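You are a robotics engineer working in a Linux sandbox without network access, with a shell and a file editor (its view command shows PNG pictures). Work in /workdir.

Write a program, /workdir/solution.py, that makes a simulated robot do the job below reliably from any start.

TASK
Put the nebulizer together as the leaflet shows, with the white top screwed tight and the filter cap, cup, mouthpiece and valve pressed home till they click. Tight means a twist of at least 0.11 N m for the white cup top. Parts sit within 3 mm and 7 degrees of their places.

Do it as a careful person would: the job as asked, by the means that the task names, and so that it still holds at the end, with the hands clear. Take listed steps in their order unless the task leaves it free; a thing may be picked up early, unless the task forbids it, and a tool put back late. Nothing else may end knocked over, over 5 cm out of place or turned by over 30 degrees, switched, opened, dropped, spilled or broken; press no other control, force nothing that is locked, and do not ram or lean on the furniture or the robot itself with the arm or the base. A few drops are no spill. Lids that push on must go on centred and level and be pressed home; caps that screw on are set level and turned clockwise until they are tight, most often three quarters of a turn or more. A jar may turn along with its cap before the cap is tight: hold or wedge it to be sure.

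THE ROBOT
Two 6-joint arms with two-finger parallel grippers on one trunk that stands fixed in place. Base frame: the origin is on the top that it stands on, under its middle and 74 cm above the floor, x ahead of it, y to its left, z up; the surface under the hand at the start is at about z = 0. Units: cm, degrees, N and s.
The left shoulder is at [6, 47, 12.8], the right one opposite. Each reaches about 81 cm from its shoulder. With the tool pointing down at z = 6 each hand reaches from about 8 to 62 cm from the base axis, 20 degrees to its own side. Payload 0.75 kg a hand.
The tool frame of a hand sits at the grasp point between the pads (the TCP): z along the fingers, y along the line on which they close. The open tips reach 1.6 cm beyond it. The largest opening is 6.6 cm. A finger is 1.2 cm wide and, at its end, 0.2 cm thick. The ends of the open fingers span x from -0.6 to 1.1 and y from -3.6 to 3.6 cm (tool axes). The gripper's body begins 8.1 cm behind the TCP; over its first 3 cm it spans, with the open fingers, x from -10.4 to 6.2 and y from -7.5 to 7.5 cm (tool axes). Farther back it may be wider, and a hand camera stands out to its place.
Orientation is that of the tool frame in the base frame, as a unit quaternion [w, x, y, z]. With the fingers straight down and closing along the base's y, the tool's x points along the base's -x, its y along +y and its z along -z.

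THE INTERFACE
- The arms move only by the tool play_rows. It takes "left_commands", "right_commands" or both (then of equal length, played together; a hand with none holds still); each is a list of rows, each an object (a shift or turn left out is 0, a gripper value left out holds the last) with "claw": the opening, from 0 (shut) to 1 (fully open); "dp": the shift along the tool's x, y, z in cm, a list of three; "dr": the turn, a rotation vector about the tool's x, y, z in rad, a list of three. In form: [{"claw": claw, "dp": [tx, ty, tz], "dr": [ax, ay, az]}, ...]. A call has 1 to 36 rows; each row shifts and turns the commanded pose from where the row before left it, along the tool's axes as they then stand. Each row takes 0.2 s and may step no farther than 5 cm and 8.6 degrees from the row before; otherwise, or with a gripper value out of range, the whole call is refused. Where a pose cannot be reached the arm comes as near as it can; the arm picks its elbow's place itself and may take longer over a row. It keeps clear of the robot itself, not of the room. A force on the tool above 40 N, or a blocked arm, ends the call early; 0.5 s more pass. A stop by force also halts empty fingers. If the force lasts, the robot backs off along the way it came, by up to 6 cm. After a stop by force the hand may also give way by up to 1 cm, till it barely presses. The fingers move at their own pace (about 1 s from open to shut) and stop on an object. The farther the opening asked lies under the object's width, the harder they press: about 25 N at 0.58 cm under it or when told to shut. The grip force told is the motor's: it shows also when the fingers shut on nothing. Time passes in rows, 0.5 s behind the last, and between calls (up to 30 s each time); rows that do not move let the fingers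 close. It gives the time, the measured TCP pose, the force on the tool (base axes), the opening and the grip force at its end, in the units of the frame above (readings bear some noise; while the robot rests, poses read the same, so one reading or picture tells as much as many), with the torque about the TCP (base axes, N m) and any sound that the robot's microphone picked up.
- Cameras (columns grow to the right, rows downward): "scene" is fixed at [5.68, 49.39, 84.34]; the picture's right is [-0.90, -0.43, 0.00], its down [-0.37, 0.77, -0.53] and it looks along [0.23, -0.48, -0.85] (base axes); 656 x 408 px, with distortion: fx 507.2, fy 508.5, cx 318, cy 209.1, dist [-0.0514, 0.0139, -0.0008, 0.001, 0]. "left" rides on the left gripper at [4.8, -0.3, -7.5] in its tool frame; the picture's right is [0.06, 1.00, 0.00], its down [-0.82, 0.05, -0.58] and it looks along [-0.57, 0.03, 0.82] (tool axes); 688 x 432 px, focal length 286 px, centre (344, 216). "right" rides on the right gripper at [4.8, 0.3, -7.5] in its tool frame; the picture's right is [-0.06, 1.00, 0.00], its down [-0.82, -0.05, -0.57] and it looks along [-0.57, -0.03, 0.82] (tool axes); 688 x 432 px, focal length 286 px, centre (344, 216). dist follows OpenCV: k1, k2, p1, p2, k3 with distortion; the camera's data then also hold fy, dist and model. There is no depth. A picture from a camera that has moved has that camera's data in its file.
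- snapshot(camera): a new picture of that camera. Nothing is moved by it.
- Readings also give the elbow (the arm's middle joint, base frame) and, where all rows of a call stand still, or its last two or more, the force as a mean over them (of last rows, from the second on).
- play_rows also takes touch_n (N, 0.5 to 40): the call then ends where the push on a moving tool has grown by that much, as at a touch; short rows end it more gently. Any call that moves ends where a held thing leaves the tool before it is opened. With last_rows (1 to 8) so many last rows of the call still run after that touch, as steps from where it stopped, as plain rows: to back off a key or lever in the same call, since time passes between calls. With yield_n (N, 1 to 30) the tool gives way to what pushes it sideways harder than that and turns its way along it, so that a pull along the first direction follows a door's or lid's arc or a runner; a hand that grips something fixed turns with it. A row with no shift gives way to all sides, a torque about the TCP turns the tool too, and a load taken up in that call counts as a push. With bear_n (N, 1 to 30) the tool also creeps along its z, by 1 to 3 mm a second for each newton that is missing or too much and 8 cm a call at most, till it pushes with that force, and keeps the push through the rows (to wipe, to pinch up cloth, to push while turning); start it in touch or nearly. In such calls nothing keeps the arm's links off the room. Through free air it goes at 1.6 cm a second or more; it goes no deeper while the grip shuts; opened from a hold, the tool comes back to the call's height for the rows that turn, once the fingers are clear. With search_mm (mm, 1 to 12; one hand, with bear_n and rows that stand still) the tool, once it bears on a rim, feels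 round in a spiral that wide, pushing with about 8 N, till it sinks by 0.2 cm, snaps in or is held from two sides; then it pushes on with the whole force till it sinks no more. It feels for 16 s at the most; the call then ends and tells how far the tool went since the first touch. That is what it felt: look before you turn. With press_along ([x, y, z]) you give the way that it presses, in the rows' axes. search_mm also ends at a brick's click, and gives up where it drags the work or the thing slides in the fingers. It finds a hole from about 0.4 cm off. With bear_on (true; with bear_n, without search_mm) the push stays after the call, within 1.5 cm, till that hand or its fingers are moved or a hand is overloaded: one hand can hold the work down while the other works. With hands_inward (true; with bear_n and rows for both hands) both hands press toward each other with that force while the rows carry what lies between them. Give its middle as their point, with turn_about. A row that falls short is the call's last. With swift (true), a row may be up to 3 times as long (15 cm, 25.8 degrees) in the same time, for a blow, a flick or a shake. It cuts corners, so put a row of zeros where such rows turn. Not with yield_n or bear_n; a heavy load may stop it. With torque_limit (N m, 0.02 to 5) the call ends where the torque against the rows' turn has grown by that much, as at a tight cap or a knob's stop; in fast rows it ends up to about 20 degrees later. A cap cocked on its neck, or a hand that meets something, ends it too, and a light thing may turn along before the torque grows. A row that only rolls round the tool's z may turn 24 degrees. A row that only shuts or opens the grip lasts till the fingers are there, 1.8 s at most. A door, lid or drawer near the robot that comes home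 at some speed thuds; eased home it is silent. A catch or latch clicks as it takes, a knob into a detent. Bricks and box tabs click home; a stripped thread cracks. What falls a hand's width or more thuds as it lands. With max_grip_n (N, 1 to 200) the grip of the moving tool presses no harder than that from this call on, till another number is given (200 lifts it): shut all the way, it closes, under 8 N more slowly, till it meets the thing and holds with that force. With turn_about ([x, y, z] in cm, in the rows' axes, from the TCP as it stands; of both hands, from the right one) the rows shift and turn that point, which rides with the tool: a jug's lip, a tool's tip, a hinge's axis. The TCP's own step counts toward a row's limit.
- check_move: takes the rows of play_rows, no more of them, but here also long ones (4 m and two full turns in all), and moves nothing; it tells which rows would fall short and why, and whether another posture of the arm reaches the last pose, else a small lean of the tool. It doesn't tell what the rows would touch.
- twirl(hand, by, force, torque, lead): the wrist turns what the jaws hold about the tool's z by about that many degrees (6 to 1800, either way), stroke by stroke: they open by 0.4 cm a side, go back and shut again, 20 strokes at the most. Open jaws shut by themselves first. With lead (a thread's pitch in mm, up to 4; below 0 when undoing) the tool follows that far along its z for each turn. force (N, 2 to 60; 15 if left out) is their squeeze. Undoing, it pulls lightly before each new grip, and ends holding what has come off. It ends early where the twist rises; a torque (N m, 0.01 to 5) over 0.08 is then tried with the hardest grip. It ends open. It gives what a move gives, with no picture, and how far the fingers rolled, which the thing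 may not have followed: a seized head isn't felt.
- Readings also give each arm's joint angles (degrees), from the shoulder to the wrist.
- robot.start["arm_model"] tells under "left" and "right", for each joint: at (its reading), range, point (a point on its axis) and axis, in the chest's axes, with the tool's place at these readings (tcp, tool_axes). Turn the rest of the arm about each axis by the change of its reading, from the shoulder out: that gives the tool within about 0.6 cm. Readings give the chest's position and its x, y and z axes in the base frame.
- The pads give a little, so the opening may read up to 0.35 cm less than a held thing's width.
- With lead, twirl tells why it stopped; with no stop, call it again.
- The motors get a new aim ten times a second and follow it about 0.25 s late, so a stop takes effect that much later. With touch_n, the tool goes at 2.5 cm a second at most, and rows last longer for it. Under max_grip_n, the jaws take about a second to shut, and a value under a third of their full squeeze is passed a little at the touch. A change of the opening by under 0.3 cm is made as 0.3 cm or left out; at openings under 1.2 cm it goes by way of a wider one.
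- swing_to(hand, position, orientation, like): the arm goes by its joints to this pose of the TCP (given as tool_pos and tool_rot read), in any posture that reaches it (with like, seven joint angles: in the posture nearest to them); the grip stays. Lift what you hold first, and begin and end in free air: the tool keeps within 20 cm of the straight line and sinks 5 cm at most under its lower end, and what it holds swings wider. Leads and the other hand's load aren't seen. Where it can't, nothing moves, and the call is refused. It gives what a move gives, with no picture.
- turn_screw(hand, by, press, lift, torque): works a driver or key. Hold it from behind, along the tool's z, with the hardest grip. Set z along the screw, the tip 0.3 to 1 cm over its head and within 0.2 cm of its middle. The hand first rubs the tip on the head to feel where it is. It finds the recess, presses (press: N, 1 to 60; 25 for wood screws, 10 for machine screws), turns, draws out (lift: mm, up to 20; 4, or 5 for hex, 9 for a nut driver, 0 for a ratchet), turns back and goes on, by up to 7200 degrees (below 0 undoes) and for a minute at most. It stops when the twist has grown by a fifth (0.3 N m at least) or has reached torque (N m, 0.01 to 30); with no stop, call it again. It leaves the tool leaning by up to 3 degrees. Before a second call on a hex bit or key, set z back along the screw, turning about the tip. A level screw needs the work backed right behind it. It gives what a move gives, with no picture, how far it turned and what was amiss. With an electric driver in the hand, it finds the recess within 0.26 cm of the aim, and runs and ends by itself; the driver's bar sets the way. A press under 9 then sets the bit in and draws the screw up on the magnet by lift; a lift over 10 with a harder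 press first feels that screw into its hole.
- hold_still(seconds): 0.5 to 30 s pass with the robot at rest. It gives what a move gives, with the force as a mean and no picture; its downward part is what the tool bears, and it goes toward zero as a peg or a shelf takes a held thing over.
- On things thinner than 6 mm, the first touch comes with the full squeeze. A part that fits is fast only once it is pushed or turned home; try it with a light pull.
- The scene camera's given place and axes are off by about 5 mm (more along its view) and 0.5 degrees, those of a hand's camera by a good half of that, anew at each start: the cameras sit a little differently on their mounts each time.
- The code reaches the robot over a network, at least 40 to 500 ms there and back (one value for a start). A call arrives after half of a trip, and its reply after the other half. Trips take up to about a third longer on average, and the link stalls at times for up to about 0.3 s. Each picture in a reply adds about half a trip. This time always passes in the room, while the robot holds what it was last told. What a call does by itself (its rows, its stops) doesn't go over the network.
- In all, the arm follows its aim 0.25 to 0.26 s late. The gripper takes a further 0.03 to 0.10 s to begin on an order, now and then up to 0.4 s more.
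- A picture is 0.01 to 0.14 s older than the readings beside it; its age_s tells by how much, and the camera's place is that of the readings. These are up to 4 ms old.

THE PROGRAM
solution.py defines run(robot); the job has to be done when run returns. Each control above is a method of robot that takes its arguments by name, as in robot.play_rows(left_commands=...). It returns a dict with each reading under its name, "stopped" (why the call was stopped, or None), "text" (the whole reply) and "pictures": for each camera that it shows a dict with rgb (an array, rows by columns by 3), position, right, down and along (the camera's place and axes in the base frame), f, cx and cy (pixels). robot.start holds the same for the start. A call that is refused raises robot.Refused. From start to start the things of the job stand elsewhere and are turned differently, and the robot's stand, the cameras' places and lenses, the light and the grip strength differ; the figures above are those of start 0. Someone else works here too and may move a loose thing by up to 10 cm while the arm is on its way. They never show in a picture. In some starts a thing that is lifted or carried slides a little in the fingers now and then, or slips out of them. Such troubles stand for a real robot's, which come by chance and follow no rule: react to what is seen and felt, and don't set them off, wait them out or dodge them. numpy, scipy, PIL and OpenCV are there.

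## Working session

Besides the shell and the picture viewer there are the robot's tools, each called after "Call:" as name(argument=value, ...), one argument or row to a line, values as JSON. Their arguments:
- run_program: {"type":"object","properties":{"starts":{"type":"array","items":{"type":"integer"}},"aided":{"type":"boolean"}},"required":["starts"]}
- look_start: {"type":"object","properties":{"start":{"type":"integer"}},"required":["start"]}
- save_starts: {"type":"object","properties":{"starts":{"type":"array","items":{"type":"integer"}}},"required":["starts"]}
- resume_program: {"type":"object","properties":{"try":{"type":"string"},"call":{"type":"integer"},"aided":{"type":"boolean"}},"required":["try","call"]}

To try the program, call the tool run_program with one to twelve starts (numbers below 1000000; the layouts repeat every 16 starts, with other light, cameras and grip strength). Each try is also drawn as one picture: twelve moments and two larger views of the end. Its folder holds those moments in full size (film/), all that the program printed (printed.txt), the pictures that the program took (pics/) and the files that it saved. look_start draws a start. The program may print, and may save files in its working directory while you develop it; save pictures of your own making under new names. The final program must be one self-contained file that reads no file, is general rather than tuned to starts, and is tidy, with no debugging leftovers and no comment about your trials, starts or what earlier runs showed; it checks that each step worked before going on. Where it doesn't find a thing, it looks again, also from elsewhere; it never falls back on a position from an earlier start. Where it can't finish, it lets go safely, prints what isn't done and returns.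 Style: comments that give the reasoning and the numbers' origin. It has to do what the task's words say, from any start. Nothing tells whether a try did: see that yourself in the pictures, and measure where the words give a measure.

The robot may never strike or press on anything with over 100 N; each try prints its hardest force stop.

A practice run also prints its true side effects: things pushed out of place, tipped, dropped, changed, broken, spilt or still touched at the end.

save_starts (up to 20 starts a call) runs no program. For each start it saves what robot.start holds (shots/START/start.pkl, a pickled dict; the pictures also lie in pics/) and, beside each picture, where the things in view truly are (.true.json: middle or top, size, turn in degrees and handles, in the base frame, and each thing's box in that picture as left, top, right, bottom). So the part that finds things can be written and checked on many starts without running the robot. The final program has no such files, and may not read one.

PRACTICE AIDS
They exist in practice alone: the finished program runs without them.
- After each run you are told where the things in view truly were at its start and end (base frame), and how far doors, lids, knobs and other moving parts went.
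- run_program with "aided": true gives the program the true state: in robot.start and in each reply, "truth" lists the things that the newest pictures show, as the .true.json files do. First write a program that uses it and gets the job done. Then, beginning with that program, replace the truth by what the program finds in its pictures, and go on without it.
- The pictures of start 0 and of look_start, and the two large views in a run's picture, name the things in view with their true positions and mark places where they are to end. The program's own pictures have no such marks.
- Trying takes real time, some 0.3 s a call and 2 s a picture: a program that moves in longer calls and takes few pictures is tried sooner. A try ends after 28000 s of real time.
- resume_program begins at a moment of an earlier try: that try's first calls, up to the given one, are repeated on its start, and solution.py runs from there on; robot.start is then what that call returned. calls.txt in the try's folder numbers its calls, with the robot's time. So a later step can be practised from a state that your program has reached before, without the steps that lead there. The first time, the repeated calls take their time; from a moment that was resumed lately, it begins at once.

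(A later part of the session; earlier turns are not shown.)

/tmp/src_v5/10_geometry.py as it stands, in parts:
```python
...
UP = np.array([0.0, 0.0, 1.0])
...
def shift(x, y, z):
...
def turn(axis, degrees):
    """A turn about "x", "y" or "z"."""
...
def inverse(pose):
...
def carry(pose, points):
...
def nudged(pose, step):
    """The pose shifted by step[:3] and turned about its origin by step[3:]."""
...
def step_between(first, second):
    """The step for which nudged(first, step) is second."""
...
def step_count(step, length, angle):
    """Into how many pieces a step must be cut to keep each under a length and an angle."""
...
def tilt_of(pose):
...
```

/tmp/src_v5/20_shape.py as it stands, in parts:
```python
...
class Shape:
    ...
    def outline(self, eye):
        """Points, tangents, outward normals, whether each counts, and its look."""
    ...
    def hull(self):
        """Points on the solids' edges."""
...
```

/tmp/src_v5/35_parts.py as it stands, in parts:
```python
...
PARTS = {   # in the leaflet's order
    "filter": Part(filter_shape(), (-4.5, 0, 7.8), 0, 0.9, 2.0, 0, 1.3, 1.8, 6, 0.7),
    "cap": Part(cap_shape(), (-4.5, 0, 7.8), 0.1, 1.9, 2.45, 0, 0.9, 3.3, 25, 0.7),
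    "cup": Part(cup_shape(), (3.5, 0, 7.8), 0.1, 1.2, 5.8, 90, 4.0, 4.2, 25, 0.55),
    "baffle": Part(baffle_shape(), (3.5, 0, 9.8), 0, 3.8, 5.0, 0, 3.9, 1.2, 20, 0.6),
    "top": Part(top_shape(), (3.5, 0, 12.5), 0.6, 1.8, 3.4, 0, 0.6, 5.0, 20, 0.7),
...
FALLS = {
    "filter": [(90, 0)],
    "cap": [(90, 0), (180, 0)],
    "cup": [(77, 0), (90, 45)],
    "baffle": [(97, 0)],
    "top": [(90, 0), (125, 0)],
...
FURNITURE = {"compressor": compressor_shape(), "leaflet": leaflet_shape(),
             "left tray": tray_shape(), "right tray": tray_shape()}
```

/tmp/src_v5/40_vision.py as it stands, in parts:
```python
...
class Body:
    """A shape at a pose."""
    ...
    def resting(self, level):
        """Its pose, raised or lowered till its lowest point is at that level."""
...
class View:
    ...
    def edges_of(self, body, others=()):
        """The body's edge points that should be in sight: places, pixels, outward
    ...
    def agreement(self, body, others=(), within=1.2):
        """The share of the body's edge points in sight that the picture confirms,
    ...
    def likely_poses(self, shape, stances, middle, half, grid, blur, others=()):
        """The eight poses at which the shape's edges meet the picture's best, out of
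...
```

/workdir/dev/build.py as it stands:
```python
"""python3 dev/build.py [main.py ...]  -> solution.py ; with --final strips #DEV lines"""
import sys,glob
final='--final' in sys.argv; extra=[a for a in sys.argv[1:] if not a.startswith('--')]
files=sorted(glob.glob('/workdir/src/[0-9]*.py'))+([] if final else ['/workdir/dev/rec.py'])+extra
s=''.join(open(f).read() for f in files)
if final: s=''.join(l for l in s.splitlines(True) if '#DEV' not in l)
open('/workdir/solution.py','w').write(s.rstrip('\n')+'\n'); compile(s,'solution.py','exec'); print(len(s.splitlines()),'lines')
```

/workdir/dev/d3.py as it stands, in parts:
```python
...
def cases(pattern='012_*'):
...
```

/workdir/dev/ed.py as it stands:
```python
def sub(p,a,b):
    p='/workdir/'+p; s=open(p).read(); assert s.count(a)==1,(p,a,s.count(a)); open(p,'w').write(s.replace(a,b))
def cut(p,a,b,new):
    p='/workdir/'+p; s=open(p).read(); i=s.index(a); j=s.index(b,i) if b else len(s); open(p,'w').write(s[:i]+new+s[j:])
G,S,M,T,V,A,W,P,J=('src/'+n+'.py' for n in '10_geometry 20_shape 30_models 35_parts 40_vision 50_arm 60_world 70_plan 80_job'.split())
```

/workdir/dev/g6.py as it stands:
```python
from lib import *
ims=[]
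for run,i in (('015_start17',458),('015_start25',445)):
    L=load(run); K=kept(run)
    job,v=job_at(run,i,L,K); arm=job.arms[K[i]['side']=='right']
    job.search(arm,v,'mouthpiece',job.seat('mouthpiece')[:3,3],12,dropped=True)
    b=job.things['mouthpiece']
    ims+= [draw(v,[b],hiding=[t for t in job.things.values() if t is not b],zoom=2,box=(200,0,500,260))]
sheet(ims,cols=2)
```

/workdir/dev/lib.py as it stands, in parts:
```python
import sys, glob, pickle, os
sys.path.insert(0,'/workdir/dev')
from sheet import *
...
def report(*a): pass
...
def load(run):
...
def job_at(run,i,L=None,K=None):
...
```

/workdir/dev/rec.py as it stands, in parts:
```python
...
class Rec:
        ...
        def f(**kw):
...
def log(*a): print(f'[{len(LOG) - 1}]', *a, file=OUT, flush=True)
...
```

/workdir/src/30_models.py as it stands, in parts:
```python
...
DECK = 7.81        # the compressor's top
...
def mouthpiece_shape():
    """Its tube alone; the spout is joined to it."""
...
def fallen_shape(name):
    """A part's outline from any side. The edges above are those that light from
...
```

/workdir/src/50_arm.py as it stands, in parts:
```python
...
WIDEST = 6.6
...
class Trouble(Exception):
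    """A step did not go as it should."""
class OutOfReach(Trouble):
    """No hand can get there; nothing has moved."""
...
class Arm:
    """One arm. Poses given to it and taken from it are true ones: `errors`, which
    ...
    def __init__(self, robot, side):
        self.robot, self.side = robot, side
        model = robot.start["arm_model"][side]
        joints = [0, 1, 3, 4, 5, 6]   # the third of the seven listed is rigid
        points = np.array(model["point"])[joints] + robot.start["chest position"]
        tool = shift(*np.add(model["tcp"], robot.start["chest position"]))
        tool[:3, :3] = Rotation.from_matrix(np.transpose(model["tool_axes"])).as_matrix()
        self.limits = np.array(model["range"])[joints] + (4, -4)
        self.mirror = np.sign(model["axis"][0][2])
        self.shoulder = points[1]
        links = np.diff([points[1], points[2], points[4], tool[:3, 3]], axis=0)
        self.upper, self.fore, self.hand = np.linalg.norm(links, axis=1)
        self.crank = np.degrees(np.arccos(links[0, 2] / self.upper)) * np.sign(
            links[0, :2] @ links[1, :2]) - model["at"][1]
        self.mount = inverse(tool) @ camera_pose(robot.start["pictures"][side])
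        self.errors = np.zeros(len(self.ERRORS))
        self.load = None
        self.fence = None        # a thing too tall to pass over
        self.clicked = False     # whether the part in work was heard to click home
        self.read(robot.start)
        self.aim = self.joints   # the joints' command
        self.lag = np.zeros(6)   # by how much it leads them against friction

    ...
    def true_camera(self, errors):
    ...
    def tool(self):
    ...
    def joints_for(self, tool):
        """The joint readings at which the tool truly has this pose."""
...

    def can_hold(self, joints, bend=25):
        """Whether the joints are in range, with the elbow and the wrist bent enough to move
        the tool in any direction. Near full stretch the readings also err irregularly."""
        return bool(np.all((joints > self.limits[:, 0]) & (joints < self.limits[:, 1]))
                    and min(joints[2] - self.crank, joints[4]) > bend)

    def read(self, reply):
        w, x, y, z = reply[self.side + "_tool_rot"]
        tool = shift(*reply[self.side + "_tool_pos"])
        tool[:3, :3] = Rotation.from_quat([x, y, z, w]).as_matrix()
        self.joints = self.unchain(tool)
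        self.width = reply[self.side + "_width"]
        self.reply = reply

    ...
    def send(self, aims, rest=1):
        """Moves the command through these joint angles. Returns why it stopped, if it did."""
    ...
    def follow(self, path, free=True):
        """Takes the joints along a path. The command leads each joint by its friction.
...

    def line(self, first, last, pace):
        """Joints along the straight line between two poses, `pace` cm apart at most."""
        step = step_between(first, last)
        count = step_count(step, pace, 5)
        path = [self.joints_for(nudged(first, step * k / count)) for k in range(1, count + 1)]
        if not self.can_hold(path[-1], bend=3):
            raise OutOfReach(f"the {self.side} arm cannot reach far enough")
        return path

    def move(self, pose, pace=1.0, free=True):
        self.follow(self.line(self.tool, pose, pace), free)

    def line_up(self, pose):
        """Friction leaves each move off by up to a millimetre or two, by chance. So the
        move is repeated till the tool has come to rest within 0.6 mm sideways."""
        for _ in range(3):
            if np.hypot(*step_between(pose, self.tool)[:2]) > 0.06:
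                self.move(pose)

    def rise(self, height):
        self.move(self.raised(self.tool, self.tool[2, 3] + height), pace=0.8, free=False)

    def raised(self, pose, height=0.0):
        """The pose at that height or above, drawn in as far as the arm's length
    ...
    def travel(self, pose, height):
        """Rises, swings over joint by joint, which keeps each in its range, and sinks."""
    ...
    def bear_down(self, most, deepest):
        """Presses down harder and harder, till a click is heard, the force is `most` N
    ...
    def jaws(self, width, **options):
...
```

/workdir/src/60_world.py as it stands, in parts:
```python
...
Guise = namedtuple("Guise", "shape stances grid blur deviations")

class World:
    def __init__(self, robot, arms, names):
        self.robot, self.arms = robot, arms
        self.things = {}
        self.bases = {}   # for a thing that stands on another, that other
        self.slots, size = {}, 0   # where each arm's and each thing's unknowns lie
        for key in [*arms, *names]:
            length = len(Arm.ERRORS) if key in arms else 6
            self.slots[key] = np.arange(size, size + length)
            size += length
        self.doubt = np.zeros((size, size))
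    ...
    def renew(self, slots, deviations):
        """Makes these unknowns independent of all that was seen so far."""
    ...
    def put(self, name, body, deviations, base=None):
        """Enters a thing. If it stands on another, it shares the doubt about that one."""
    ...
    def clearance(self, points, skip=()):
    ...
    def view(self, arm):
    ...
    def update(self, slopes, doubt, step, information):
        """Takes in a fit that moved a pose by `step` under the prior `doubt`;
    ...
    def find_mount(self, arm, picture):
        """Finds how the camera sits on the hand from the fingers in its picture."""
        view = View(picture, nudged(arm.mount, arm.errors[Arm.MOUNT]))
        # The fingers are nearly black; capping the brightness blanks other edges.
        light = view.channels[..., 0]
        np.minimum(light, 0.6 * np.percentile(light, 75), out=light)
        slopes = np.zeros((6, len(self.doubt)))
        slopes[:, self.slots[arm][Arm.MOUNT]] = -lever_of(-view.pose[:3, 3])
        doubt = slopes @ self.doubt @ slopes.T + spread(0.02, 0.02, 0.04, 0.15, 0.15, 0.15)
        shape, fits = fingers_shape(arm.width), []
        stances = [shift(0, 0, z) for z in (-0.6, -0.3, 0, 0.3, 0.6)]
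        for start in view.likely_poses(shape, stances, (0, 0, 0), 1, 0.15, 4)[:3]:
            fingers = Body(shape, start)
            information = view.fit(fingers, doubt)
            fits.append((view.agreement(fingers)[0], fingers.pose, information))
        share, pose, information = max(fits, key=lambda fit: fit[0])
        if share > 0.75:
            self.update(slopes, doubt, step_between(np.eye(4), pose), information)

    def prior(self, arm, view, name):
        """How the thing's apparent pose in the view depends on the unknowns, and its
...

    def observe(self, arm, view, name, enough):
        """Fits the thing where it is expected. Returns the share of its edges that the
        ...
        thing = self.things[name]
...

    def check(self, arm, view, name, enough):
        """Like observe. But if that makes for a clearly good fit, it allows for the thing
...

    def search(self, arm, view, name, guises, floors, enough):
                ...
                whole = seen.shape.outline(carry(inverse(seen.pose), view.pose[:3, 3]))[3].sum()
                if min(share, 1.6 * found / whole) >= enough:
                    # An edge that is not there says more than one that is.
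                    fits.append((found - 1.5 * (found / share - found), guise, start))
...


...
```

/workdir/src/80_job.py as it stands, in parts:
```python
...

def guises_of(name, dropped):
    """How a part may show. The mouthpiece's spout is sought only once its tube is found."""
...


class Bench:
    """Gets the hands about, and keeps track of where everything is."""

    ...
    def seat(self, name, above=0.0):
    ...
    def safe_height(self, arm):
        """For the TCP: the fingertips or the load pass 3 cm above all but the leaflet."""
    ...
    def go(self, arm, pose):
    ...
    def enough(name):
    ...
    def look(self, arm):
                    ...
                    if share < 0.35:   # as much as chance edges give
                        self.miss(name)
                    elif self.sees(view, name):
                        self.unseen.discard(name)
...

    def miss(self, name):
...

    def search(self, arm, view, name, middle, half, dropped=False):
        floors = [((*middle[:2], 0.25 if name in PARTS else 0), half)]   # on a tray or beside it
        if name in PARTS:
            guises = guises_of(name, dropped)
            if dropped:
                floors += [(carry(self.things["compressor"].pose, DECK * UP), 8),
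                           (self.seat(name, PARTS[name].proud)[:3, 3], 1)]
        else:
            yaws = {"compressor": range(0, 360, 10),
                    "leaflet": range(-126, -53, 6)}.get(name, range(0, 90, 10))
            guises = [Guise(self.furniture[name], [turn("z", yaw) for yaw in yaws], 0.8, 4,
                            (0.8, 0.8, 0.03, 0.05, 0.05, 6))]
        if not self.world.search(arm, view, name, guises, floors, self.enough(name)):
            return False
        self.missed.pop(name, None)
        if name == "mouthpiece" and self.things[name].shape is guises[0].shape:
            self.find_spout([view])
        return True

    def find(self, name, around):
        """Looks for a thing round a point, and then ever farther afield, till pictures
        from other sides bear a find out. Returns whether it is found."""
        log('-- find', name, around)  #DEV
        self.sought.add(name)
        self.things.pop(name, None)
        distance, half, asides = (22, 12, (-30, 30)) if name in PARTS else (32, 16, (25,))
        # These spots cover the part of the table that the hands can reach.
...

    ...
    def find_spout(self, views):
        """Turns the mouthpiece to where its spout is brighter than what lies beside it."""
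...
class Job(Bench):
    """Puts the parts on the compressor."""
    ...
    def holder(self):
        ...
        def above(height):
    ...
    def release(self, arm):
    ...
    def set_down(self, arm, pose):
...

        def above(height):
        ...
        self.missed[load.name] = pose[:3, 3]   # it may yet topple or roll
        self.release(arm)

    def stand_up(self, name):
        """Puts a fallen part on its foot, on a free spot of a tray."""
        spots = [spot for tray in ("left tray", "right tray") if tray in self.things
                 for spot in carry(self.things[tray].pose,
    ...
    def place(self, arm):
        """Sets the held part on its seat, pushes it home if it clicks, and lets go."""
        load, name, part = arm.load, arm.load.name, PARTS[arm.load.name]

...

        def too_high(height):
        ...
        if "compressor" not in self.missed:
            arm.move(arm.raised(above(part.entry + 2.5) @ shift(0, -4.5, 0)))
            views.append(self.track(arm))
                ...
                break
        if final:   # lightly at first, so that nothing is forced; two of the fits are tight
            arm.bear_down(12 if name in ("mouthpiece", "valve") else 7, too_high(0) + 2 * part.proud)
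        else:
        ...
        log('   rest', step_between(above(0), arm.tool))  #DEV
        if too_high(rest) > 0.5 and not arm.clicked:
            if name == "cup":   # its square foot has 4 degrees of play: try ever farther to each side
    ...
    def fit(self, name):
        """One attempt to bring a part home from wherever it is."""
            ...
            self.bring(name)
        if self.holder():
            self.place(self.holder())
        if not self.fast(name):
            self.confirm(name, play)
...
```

View /tmp/a.png

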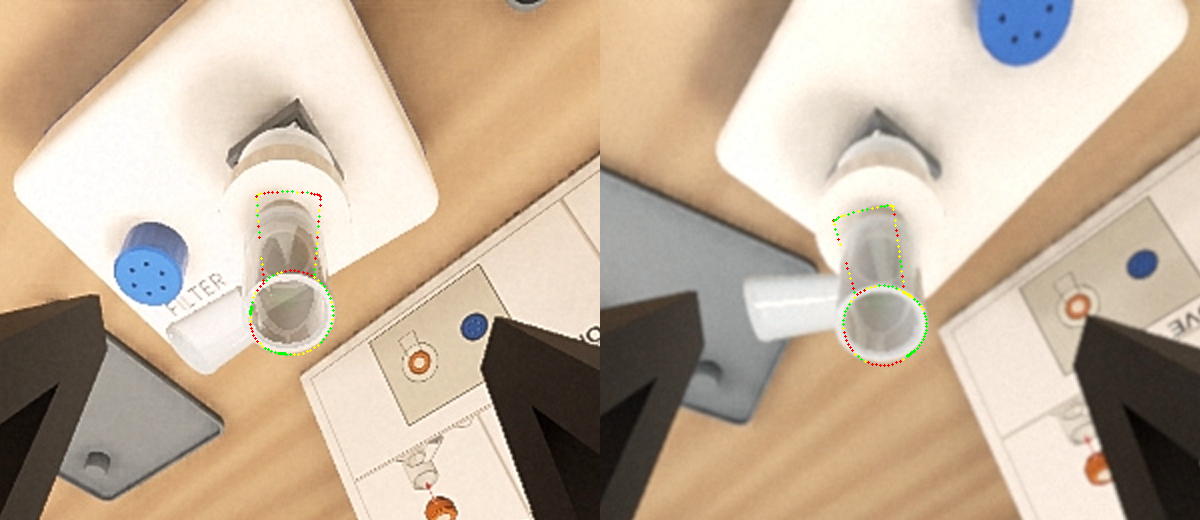

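```bash
cd /workdir/dev && cat > /tmp/ed3.py <<'E'
import sys; sys.path.insert(0,'/workdir/dev')
from ed import *
cut(W,'    def search(self','            for start in view.likely','''    def search(self, arm, view, name, haunts, enough):
        """Looks for a thing that is not known yet, and takes in the best fit. Each haunt is
        a guise, and the middle and half width of a level square. Returns whether it is found."""
        others, fits = [*self.things.values(), *view.held], []
        for guise, middle, half in haunts:
''')
cut(J,'def guises_of','class Bench','''def standing_guise(name, lean):
    """The mouthpiece's spout is sought only once its tube is found."""
    shape = mouthpiece_shape() if name == "mouthpiece" else PARTS[name].shape
    return Guise(shape, [np.eye(4)], 0.15, 1.5, (0.3, 0.3, 0.25, lean, lean, 6))


def fallen_guise(name):
    shape, stances = fallen_shape(name), []
    for tilt, roll in FALLS[name]:
        pose = turn("x", tilt) @ turn("z", roll) @ shift(0, 0, -PARTS[name].height / 2)
        stances += [turn("z", yaw) @ Body(shape, pose).resting(0)
                    for yaw in range(0, 360, 15 if tilt < 180 else 360)]
    return Guise(shape, stances, 0.3, 2.5, (0.3, 0.3, 0.3, 7, 7, 7))


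''')
cut(J,'    def search(self','    def find(self','''    def search(self, arm, view, name, middle, half, dropped=False):
        """Looks for a thing in one picture. A part that was dropped may lean or lie,
        and it may have landed on the compressor or even part way on its seat."""
        if name in FURNITURE:
            yaws = {"compressor": range(0, 360, 10),
                    "leaflet": range(-126, -53, 6)}.get(name, range(0, 90, 10))
            standing = Guise(self.furniture[name], [turn("z", yaw) for yaw in yaws], 0.8, 4,
                             (0.8, 0.8, 0.03, 0.05, 0.05, 6))
            haunts = [(standing, (*middle[:2], 0), half)]
        else:
            standing, low = standing_guise(name, 5 if dropped else 0.05), (*middle[:2], 0.25)
            haunts = [(standing, low, half)]   # 0.25 will do for a tray and for the table
            if dropped:
                part, fallen = PARTS[name], fallen_guise(name)
                deck = carry(self.things["compressor"].pose, DECK * UP)
                haunts += [(fallen, low, half), (standing, deck, 8), (fallen, deck, 8)]
                haunts += [(standing, self.seat(name, height)[:3, 3], 1)
                           for height in np.arange(0, part.proud + part.entry + 0.2, 0.45)]
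        if not self.world.search(arm, view, name, haunts, self.enough(name)):
            return False
        self.missed.pop(name, None)
        if name == "mouthpiece" and self.things[name].shape is standing.shape:
            self.find_spout([view])
        return True

''')
cut(A,'    def line(self','    def line_up','''    def line(self, first, last, pace):
        """Joints along the straight line between two poses, `pace` cm apart at most.
        Where a joint is at the end of its range, the tool leaves the line a little."""
        step = step_between(first, last)
        count = step_count(step, pace, 5)
        return [np.clip(self.joints_for(nudged(first, step * k / count)), *self.limits.T)
                for k in range(1, count + 1)]

    def move(self, pose, pace=1.0, free=True):
        if not self.can_hold(self.joints_for(pose), bend=3, spare=-1):
            raise OutOfReach(f"the {self.side} arm cannot reach far enough")
        self.follow(self.line(self.tool, pose, pace), free)

''')
cut(A,'    def can_hold','    def read(self','''    def can_hold(self, joints, bend=25, spare=5):
        """Whether the joints are in range with `spare` degrees to go, and the elbow and the
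        wrist bent enough to move the tool in any direction. Near full stretch the readings
        also err irregularly."""
        return bool(np.all((joints - spare > self.limits[:, 0]) & (joints + spare < self.limits[:, 1]))
                    and min(joints[2] - self.crank, joints[4]) > bend)

''')
sub(A,'[joints] + (4, -4)','[joints] + (2, -2)')
sub(A,'''        self.move(self.raised(self.tool, self.tool[2, 3] + height), pace=0.8, free=False)''',
'''        self.follow(self.line(self.tool, self.raised(self.tool, self.tool[2, 3] + height), 0.8), free=False)''')
sub(J,'''            arm.move(arm.raised(above(part.entry + 2.5) @ shift(0, -4.5, 0)))''','''            arm.travel(arm.raised(above(part.entry + 2.5) @ shift(0, -4.5, 0)), 0)''')
sub(J,'''        if final:   # lightly at first, so that nothing is forced; two of the fits are tight
            arm.bear_down(12 if name in ("mouthpiece", "valve") else 7, too_high(0) + 2 * part.proud)''','''        if final:   # at first with little more than friction takes, so that nothing is forced
            arm.bear_down(12, too_high(0) + 2 * part.proud)''')
sub(J,'''        if too_high(rest) > 0.5 and not arm.clicked:''','''        if too_high(0) > (1.15 if name == "mouthpiece" else 0.5) and not arm.clicked:   # a tight fit''')
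sub(J,'''        self.release(arm)
        report(self, name)  #DEV

    def expect''','''        self.release(arm)
        report(self, name)  #DEV
        return final

    def expect''')
sub(J,'''"""Sets the held part on its seat, pushes it home if it clicks, and lets go."""''','''"""Sets the held part on its seat, pushes it home if it clicks, and lets go.
        Returns False if it is only set there to be taken again."""''')
sub(J,'''        if self.holder():
            self.place(self.holder())
''','''        if self.holder() and not self.place(self.holder()):
            return
''')
sub(J,'''        self.miss(name)
        raise Trouble(f"the {name} does not sit right")''','''        if name in self.unseen:
            self.miss(name)
        raise Trouble(f"the {name} does not sit right")''')
E
python3 /tmp/ed3.py; time python3 g6.py
```

```text
   search mouthpiece [70, 52, 50, 50] (array([37.15,  7.02, 12.61]), 155)
   search mouthpiece [80, 76, 74, 62] (array([43.98,  0.83,  8.63]), 35)
real	0m46.336s
user	0m44.700s
sys	0m0.341s
```

```bash
cd /workdir/dev && python3 - <<'E'
import sys; sys.path.insert(0,'/workdir/dev')
from ed import *
sub(W,'''                if min(share, 1.6 * found / whole) >= enough:
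''','''                if getattr(self, 'loud', 0) and share > 0.5: print('     cand', round(share, 2), found, whole, round(found - 1.5 * (found / share - found)), seen.pose[:3, 3], round(tilt_of(seen.pose)))  #DEV
                if min(share, 1.6 * found / whole) >= enough:
''')
E
sed -i 's/    job.search(arm/    job.world.loud=1; job.search(arm/' g6.py; python3 g6.py | awk '$1!="cand" || $5>35'
```

```text
     cand 0.72 88 173 37 [44.96  1.78  0.81] 88
     cand 0.83 54 148 38 [32.91 11.56  8.41] 7
     cand 0.76 91 172 49 [39.64  5.7   9.04] 34
     cand 0.83 69 172 48 [36.84  8.29 14.18] 157
     cand 0.78 74 172 42 [38.46  6.62 12.6 ] 148
     cand 0.94 77 171 70 [37.3   7.93 13.32] 142
     cand 0.8 80 172 50 [38.36  4.63  8.83] 41
     cand 0.76 100 157 52 [35.12  9.6  13.52] 8
     cand 0.75 101 159 50 [34.44  9.64 13.43] 7
     cand 0.71 96 159 36 [34.36  9.74 13.59] 7
     cand 0.72 99 159 42 [34.32  9.8  13.68] 7
   search mouthpiece [70, 52, 50, 50] (array([37.15,  7.02, 12.61]), 155)
     cand 0.79 103 172 62 [41.13  0.93 11.89] 41
     cand 0.87 102 172 80 [42.59  1.8  11.29] 37
     cand 0.75 105 172 52 [42.18 -0.07  9.35] 39
     cand 0.79 100 171 61 [42.72  1.7  11.02] 37
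     cand 0.81 117 158 76 [38.2   5.6  15.05] 3
     cand 0.8 117 159 74 [38.18  5.62 15.07] 3
     cand 0.71 113 159 44 [37.71  6.05 15.14] 4
     cand 0.72 115 159 49 [37.69  6.08 15.19] 4
     cand 0.74 117 159 54 [37.67  6.09 15.24] 4
   search mouthpiece [80, 76, 74, 62] (array([43.98,  0.83,  8.63]), 35)
```

View /tmp/a.png

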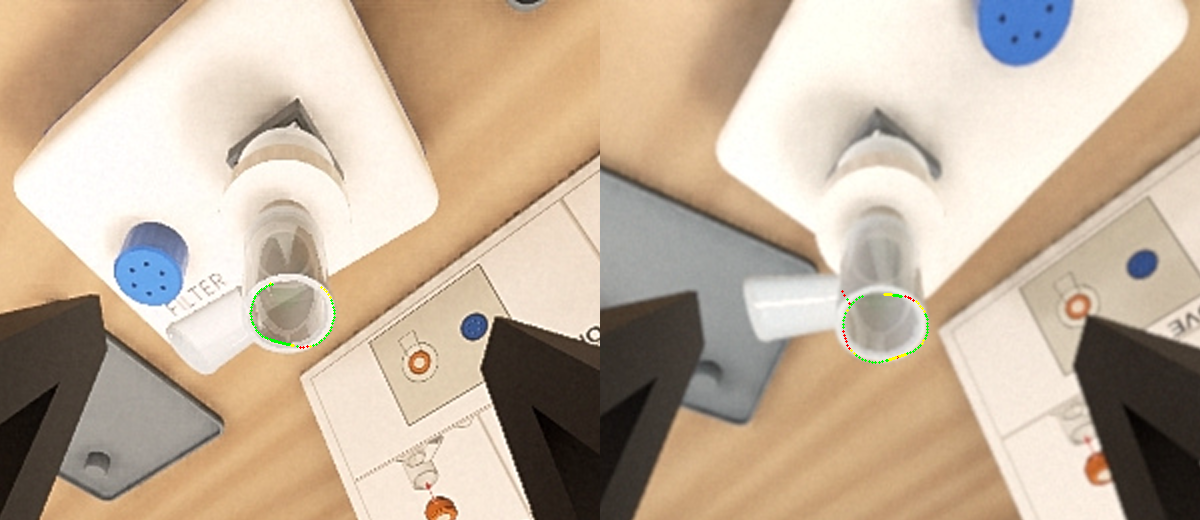

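```bash
cd /workdir/dev && cat d3.py | head -30; cat > /tmp/ed4.py <<'E'
import sys; sys.path.insert(0,'/workdir/dev')
from ed import *
cut(W,'    def observe(self','    def check(self','''    def compare(self, arm, view, name):
        """Fits the thing where it is expected; None if too little of it is in sight."""
        thing = self.things[name]
        others = [*(body for body in self.things.values() if body is not thing), *view.held]
        if len(view.edges_of(thing, others)[0]) < 30:
            return None
        slopes, doubt = self.prior(arm, view, name)
        seen = Body(thing.shape, thing.pose)
        information = view.fit(seen, doubt, others)
        step = step_between(thing.pose, seen.pose)
        surprise = step @ np.linalg.solve(doubt, step)   # 40 is far beyond chance
        share, found = view.agreement(seen, others) if surprise < 40 else (0.0, 0)
        return Sighting(share, found, surprise, (slopes, doubt, step, information))

    def observe(self, arm, view, name, enough):
        """Takes in a good fit. Returns the share of the thing's edges that the picture
        confirms, or None if too little of it is in sight."""
        sighting = self.compare(arm, view, name)
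        if sighting and sighting.share >= enough:
            self.update(*sighting.evidence)
            view.pose = arm.true_camera(arm.errors)
        return sighting and sighting.share

''')
cut(W,'        others, fits = [*self.things.values()','        self.things.pop(name, None)','''        others, fits = [*self.things.values(), *view.held], []
        for guise, middle, half in haunts:
            for start in view.likely_poses(guise.shape, guise.stances, middle, half,
                                           guise.grid, guise.blur, others):
                self.put(name, Body(guise.shape, start), guise.deviations)
                share, found, surprise, _ = self.compare(arm, view, name) or (0, 0, 0, None)
                # A thing that is largely hidden could be mistaken for much else.
                whole = guise.shape.outline(carry(inverse(start), view.pose[:3, 3]))[3].sum()
                if min(share, 1.6 * found / whole) >= enough:
                    # An edge that is not there says more than one that is.
                    fits.append((found - 1.5 * (found / share - found) - surprise, guise, start))
                    getattr(self, 'cands', []).append((fits[-1][0], share, found, whole, surprise, nudged(start, _[2])))  #DEV
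''')
sub(W,'''

class World:''','''
# The share and the number of a thing's edge points that a picture confirms, the squared
# deviations by which the fit moved it, and the arguments for World.update.
Sighting = namedtuple("Sighting", "share found surprise evidence")


class World:''')
E
python3 /tmp/ed4.py; cat > d5.py <<'E'
from d3 import *
import time, lib
from multiprocessing import Pool
cv2.setNumThreads(1); lib.log=lambda *a:None
def work(k):
    c=C[k]; name=c['name']; t=c['t']; i=c['ids'][1]
    job,v=job_at(c['run'],i,c['L'],c['K']); arm=job.arms[c['K'][i]['side']=='right']
    job.things['compressor'].shape=FURNITURE['compressor']; job.things.pop(name,None); job.things.pop('leaflet',None)
    for a in job.arms: job.world.renew(job.world.slots[a],Arm.ERRORS*.05)
    v.pose=arm.true_camera(arm.errors)
    P=np.array(t['centre']); t0=time.time(); job.world.cands=[]
    job.search(arm,v,name,P,8,dropped=True)
    fits=[(*f[:5],np.linalg.norm(carry(f[5],(0,0,PARTS[name].height/2))-P),tilt_of(f[5])) for f in job.world.cands]
    fits.sort(key=lambda f:-f[0]); ok=lambda f:f[5]<(2.6 if name=='mouthpiece' else 1.6) and abs(f[6]-t['tilt'])<22
    g=next((f for f in fits if ok(f)),None); w=next((f for f in fits if not ok(f)),None); F=lambda f:'none' if f is None else '%.0f %.2f n%d/%d s%.0f d%.1f t%.0f'%f
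    return f"{'  ' if fits and g is fits[0] else 'XX'} {name[:5]} s{c['run'][9:]}#{i} z{P[2]:.0f} t{t['tilt']} | {F(g)} | {F(w)} | {time.time()-t0:.0f}s"
C=sorted(cases(),key=lambda c:c['name'])
with Pool(2) as p:
    for l in p.imap(work,range(len(C))): print(l,flush=True)
E
OMP_NUM_THREADS=1 timeout 560 python3 d5.py
```

```text
from lib import *
import re,ast
def cases(pattern='012_*'):
    out=[]
    for f in sorted(glob.glob(f'/workdir/runs/{pattern}/log.txt')):
        run=f.split('/')[3]; L=load(run); K=kept(run); cur=None
        for l in open(f):
            m=re.match(r'\[(\d+)\] (WIDE|NEAR) (\w+)',l)
            if m:
                i=int(m[1])
                if m[2]=='WIDE': cur=dict(run=run,name=m[3],ids=[],L=L,K=K,t=None); out.append(cur)
                cur['ids'].append(i)
                for t in L[i][2].get('truth') or []:
                    if NAMES.get(t['name'])==m[3]: cur['t']=t
    return [c for c in out if c['t'] and len(c['ids'])==4]
if __name__=='__main__':
    ims=[];lab=[]
    for c in sorted(cases(),key=lambda c:c['name']):
        if c['t']['tilt']<10: continue
        v,B=scene_of(c['L'],c['K'],c['ids'][-1]); P=np.array(c['t']['centre']); d=np.linalg.norm(v.pose[:3,3]-P); h=int(1150/d)
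        p=np.clip(v.project(P),h,(688-h,432-h)); ims.append(cv2.resize(draw(v,[],zoom=1,box=tuple(np.round((p[0]-h,p[1]-h,p[0]+h,p[1]+h)))),(180,180),interpolation=cv2.INTER_CUBIC)); lab.append(f"{c['run'][9:]} t{c['t']['tilt']}")
    sheet(ims,cols=7,labels=lab)
   baffl s10#117 z1 t97 | 57 0.76 n112/164 s3 d0.6 t95 | none | 4s
   baffl s12#117 z2 t105 | 39 0.72 n98/164 s2 d0.9 t104 | none | 4s
   baffl s14#115 z1 t97 | 92 0.86 n124/164 s1 d0.4 t95 | none | 5s
   baffl s15#114 z3 t0 | 79 0.96 n85/100 s0 d0.7 t0 | none | 4s
   baffl s3#115 z1 t97 | 108 0.93 n129/164 s7 d0.3 t99 | none | 4s
   baffl s4#117 z1 t97 | 59 0.75 n117/164 s1 d0.7 t100 | none | 5s
   baffl s8#115 z3 t0 | 85 0.98 n88/100 s0 d0.2 t0 | none | 4s
   cap s10#66 z2 t88 | 95 0.99 n99/152 s3 d0.3 t86 | none | 4s
   cap s12#66 z2 t180 | 79 0.90 n95/152 s1 d0.3 t179 | 57 1.00 n58/98 s1 d0.4 t1 | 4s
   cap s14#64 z1 t180 | 124 0.93 n141/152 s1 d0.5 t178 | 78 0.94 n88/97 s1 d0.4 t1 | 4s
   cap s15#64 z1 t0 | 71 0.87 n92/106 s0 d0.7 t0 | none | 3s
XX cap s3#64 z2 t0 | none | 76 0.93 n87/96 s0 d3.8 t1 | 4s
   cap s8#64 z9 t0 | 72 0.88 n93/106 s1 d0.1 t0 | none | 3s
   cup s10#91 z3 t0 | 80 0.81 n124/158 s1 d0.4 t2 | 14 0.66 n116/232 s11 d20.9 t102 | 8s
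   cup s12#91 z3 t78 | 173 0.98 n190/232 s12 d0.5 t79 | none | 7s
   cup s14#89 z3 t69 | 194 0.99 n199/232 s3 d0.3 t71 | 20 0.65 n129/232 s7 d1.7 t99 | 9s
   cup s15#89 z2 t77 | 187 0.99 n194/228 s4 d0.8 t78 | -17 0.57 n115/232 s1 d2.1 t94 | 8s
XX cup s3#89 z11 t0 | -17 0.56 n92/166 s1 d0.3 t3 | -5 0.60 n107/232 s4 d6.4 t81 | 8s
   cup s8#89 z3 t0 | 76 0.80 n123/156 s0 d0.2 t1 | -21 0.56 n113/232 s2 d2.6 t97 | 9s
   filte s10#41 z1 t90 | 61 0.97 n66/68 s2 d0.6 t98 | 39 0.84 n59/87 s3 d24.4 t6 | 3s
   filte s12#41 z1 t0 | 76 0.99 n78/81 s0 d0.3 t1 | 28 0.81 n46/68 s1 d15.3 t86 | 3s
XX filte s14#39 z9 t90 | none | 44 0.87 n61/86 s4 d2.4 t7 | 2s
   filte s15#39 z1 t0 | 66 0.93 n75/82 s0 d0.8 t0 | 18 0.78 n32/68 s1 d1.5 t91 | 3s
   filte s3#39 z9 t0 | 70 0.96 n75/79 s0 d0.2 t1 | 37 0.84 n53/83 s1 d2.0 t2 | 2s
   filte s8#39 z1 t0 | 78 1.00 n79/81 s1 d0.3 t3 | 33 0.81 n57/87 s4 d26.8 t10 | 3s
   filte s9#55 z1 t90 | 63 0.97 n66/68 s0 d0.8 t91 | 37 0.84 n59/87 s6 d24.4 t12 | 3s
   mouth s10#169 z2 t90 | 158 0.99 n161/172 s1 d1.5 t91 | 5 0.64 n87/172 s7 d2.4 t141 | 9s
   mouth s14#167 z2 t90 | 151 0.99 n154/172 s1 d1.2 t89 | 37 0.75 n86/172 s6 d25.5 t149 | 9s
   mouth s15#164 z1 t90 | 160 1.00 n162/173 s2 d1.8 t92 | none | 9s
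   mouth s3#165 z2 t90 | 136 0.94 n152/168 s2 d1.7 t91 | 11 0.64 n96/172 s2 d5.2 t159 | 10s
   mouth s8#166 z1 t90 | 157 0.99 n161/173 s3 d1.7 t92 | none | 9s
   top s10#142 z2 t0 | 140 0.98 n145/148 s1 d0.4 t0 | 34 0.72 n92/196 s4 d0.4 t123 | 8s
   top s12#142 z2 t0 | 140 0.98 n145/148 s0 d0.2 t0 | 53 0.79 n95/196 s5 d0.8 t130 | 6s
   top s14#140 z11 t0 | 74 0.79 n133/176 s7 d0.7 t2 | none | 7s
   top s15#139 z2 t0 | 142 0.97 n150/155 s1 d0.8 t0 | 39 0.74 n89/196 s3 d0.5 t131 | 7s
   top s3#140 z2 t0 | 139 0.97 n148/157 s1 d0.3 t0 | 62 0.82 n98/196 s3 d0.5 t135 | 6s
XX top s8#140 z10 t24 | none | none | 7s
   valve s12#180 z1 t0 | 97 0.99 n99/100 s1 d0.3 t1 | none | 5s
   valve s15#189 z1 t0 | 92 0.97 n97/100 s0 d0.7 t2 | 41 0.74 n92/168 s3 d0.7 t45 | 5s
   valve s3#190 z2 t54 | 61 0.79 n104/168 s1 d0.4 t50 | none | 6s
   valve s8#191 z1 t0 | 86 0.95 n95/100 s1 d0.3 t1 | none | 6s
```

```bash
cd /workdir && python3 - <<'E'
import sys; sys.path.insert(0,'/workdir/dev')
from ed import *
sub(W,'''                self.put(name, Body(guise.shape, start), guise.deviations)
                share, found''','''                self.put(name, Body(guise.shape, start), guise.deviations)
                if self.clearance([self.things[name].hull().mean(0)], [name, *FURNITURE]) < 0.6:
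                    continue   # another part is there
                share, found''')
E
cat > dev/e6.py <<'E'

_go = Job.go
def go(self, arm, pose):
    if not hasattr(self, 'todrop'):
        self.rng = np.random.default_rng(int(abs(self.world.robot.start['right_tool_pos'][0]) * 1000 + self.world.robot.start['pictures']['left']['f'] * 100))
        self.todrop = set(self.rng.permutation(list(PARTS))[:3]); log('TODROP', self.todrop); print(*self.todrop)
    if arm.load and arm.load.name in self.todrop:
        name = arm.load.name; self.todrop.discard(name); f = self.rng.uniform(-0.3, 0.8)
        p = nudged(arm.tool, step_between(arm.tool, pose) * np.clip(f, 0, 1)); high = self.safe_height(arm)
        p[2, 3] = high if f > 0 else high + f * 3.3 * (high - arm.tool[2, 3])
        arm.travel(arm.raised(p), high if f > 0 else 0)
        log('DROP', name, round(f, 2), (arm.tool @ arm.load.pose)[:3, 3])
        arm.jaws(min(PARTS[name].width + 0.5, WIDEST)); arm.jaws(0); arm.send([])
    _go(self, arm, pose)
Job.go = go
E
python3 dev/build.py dev/e6.py
```

```text
1953 lines
```

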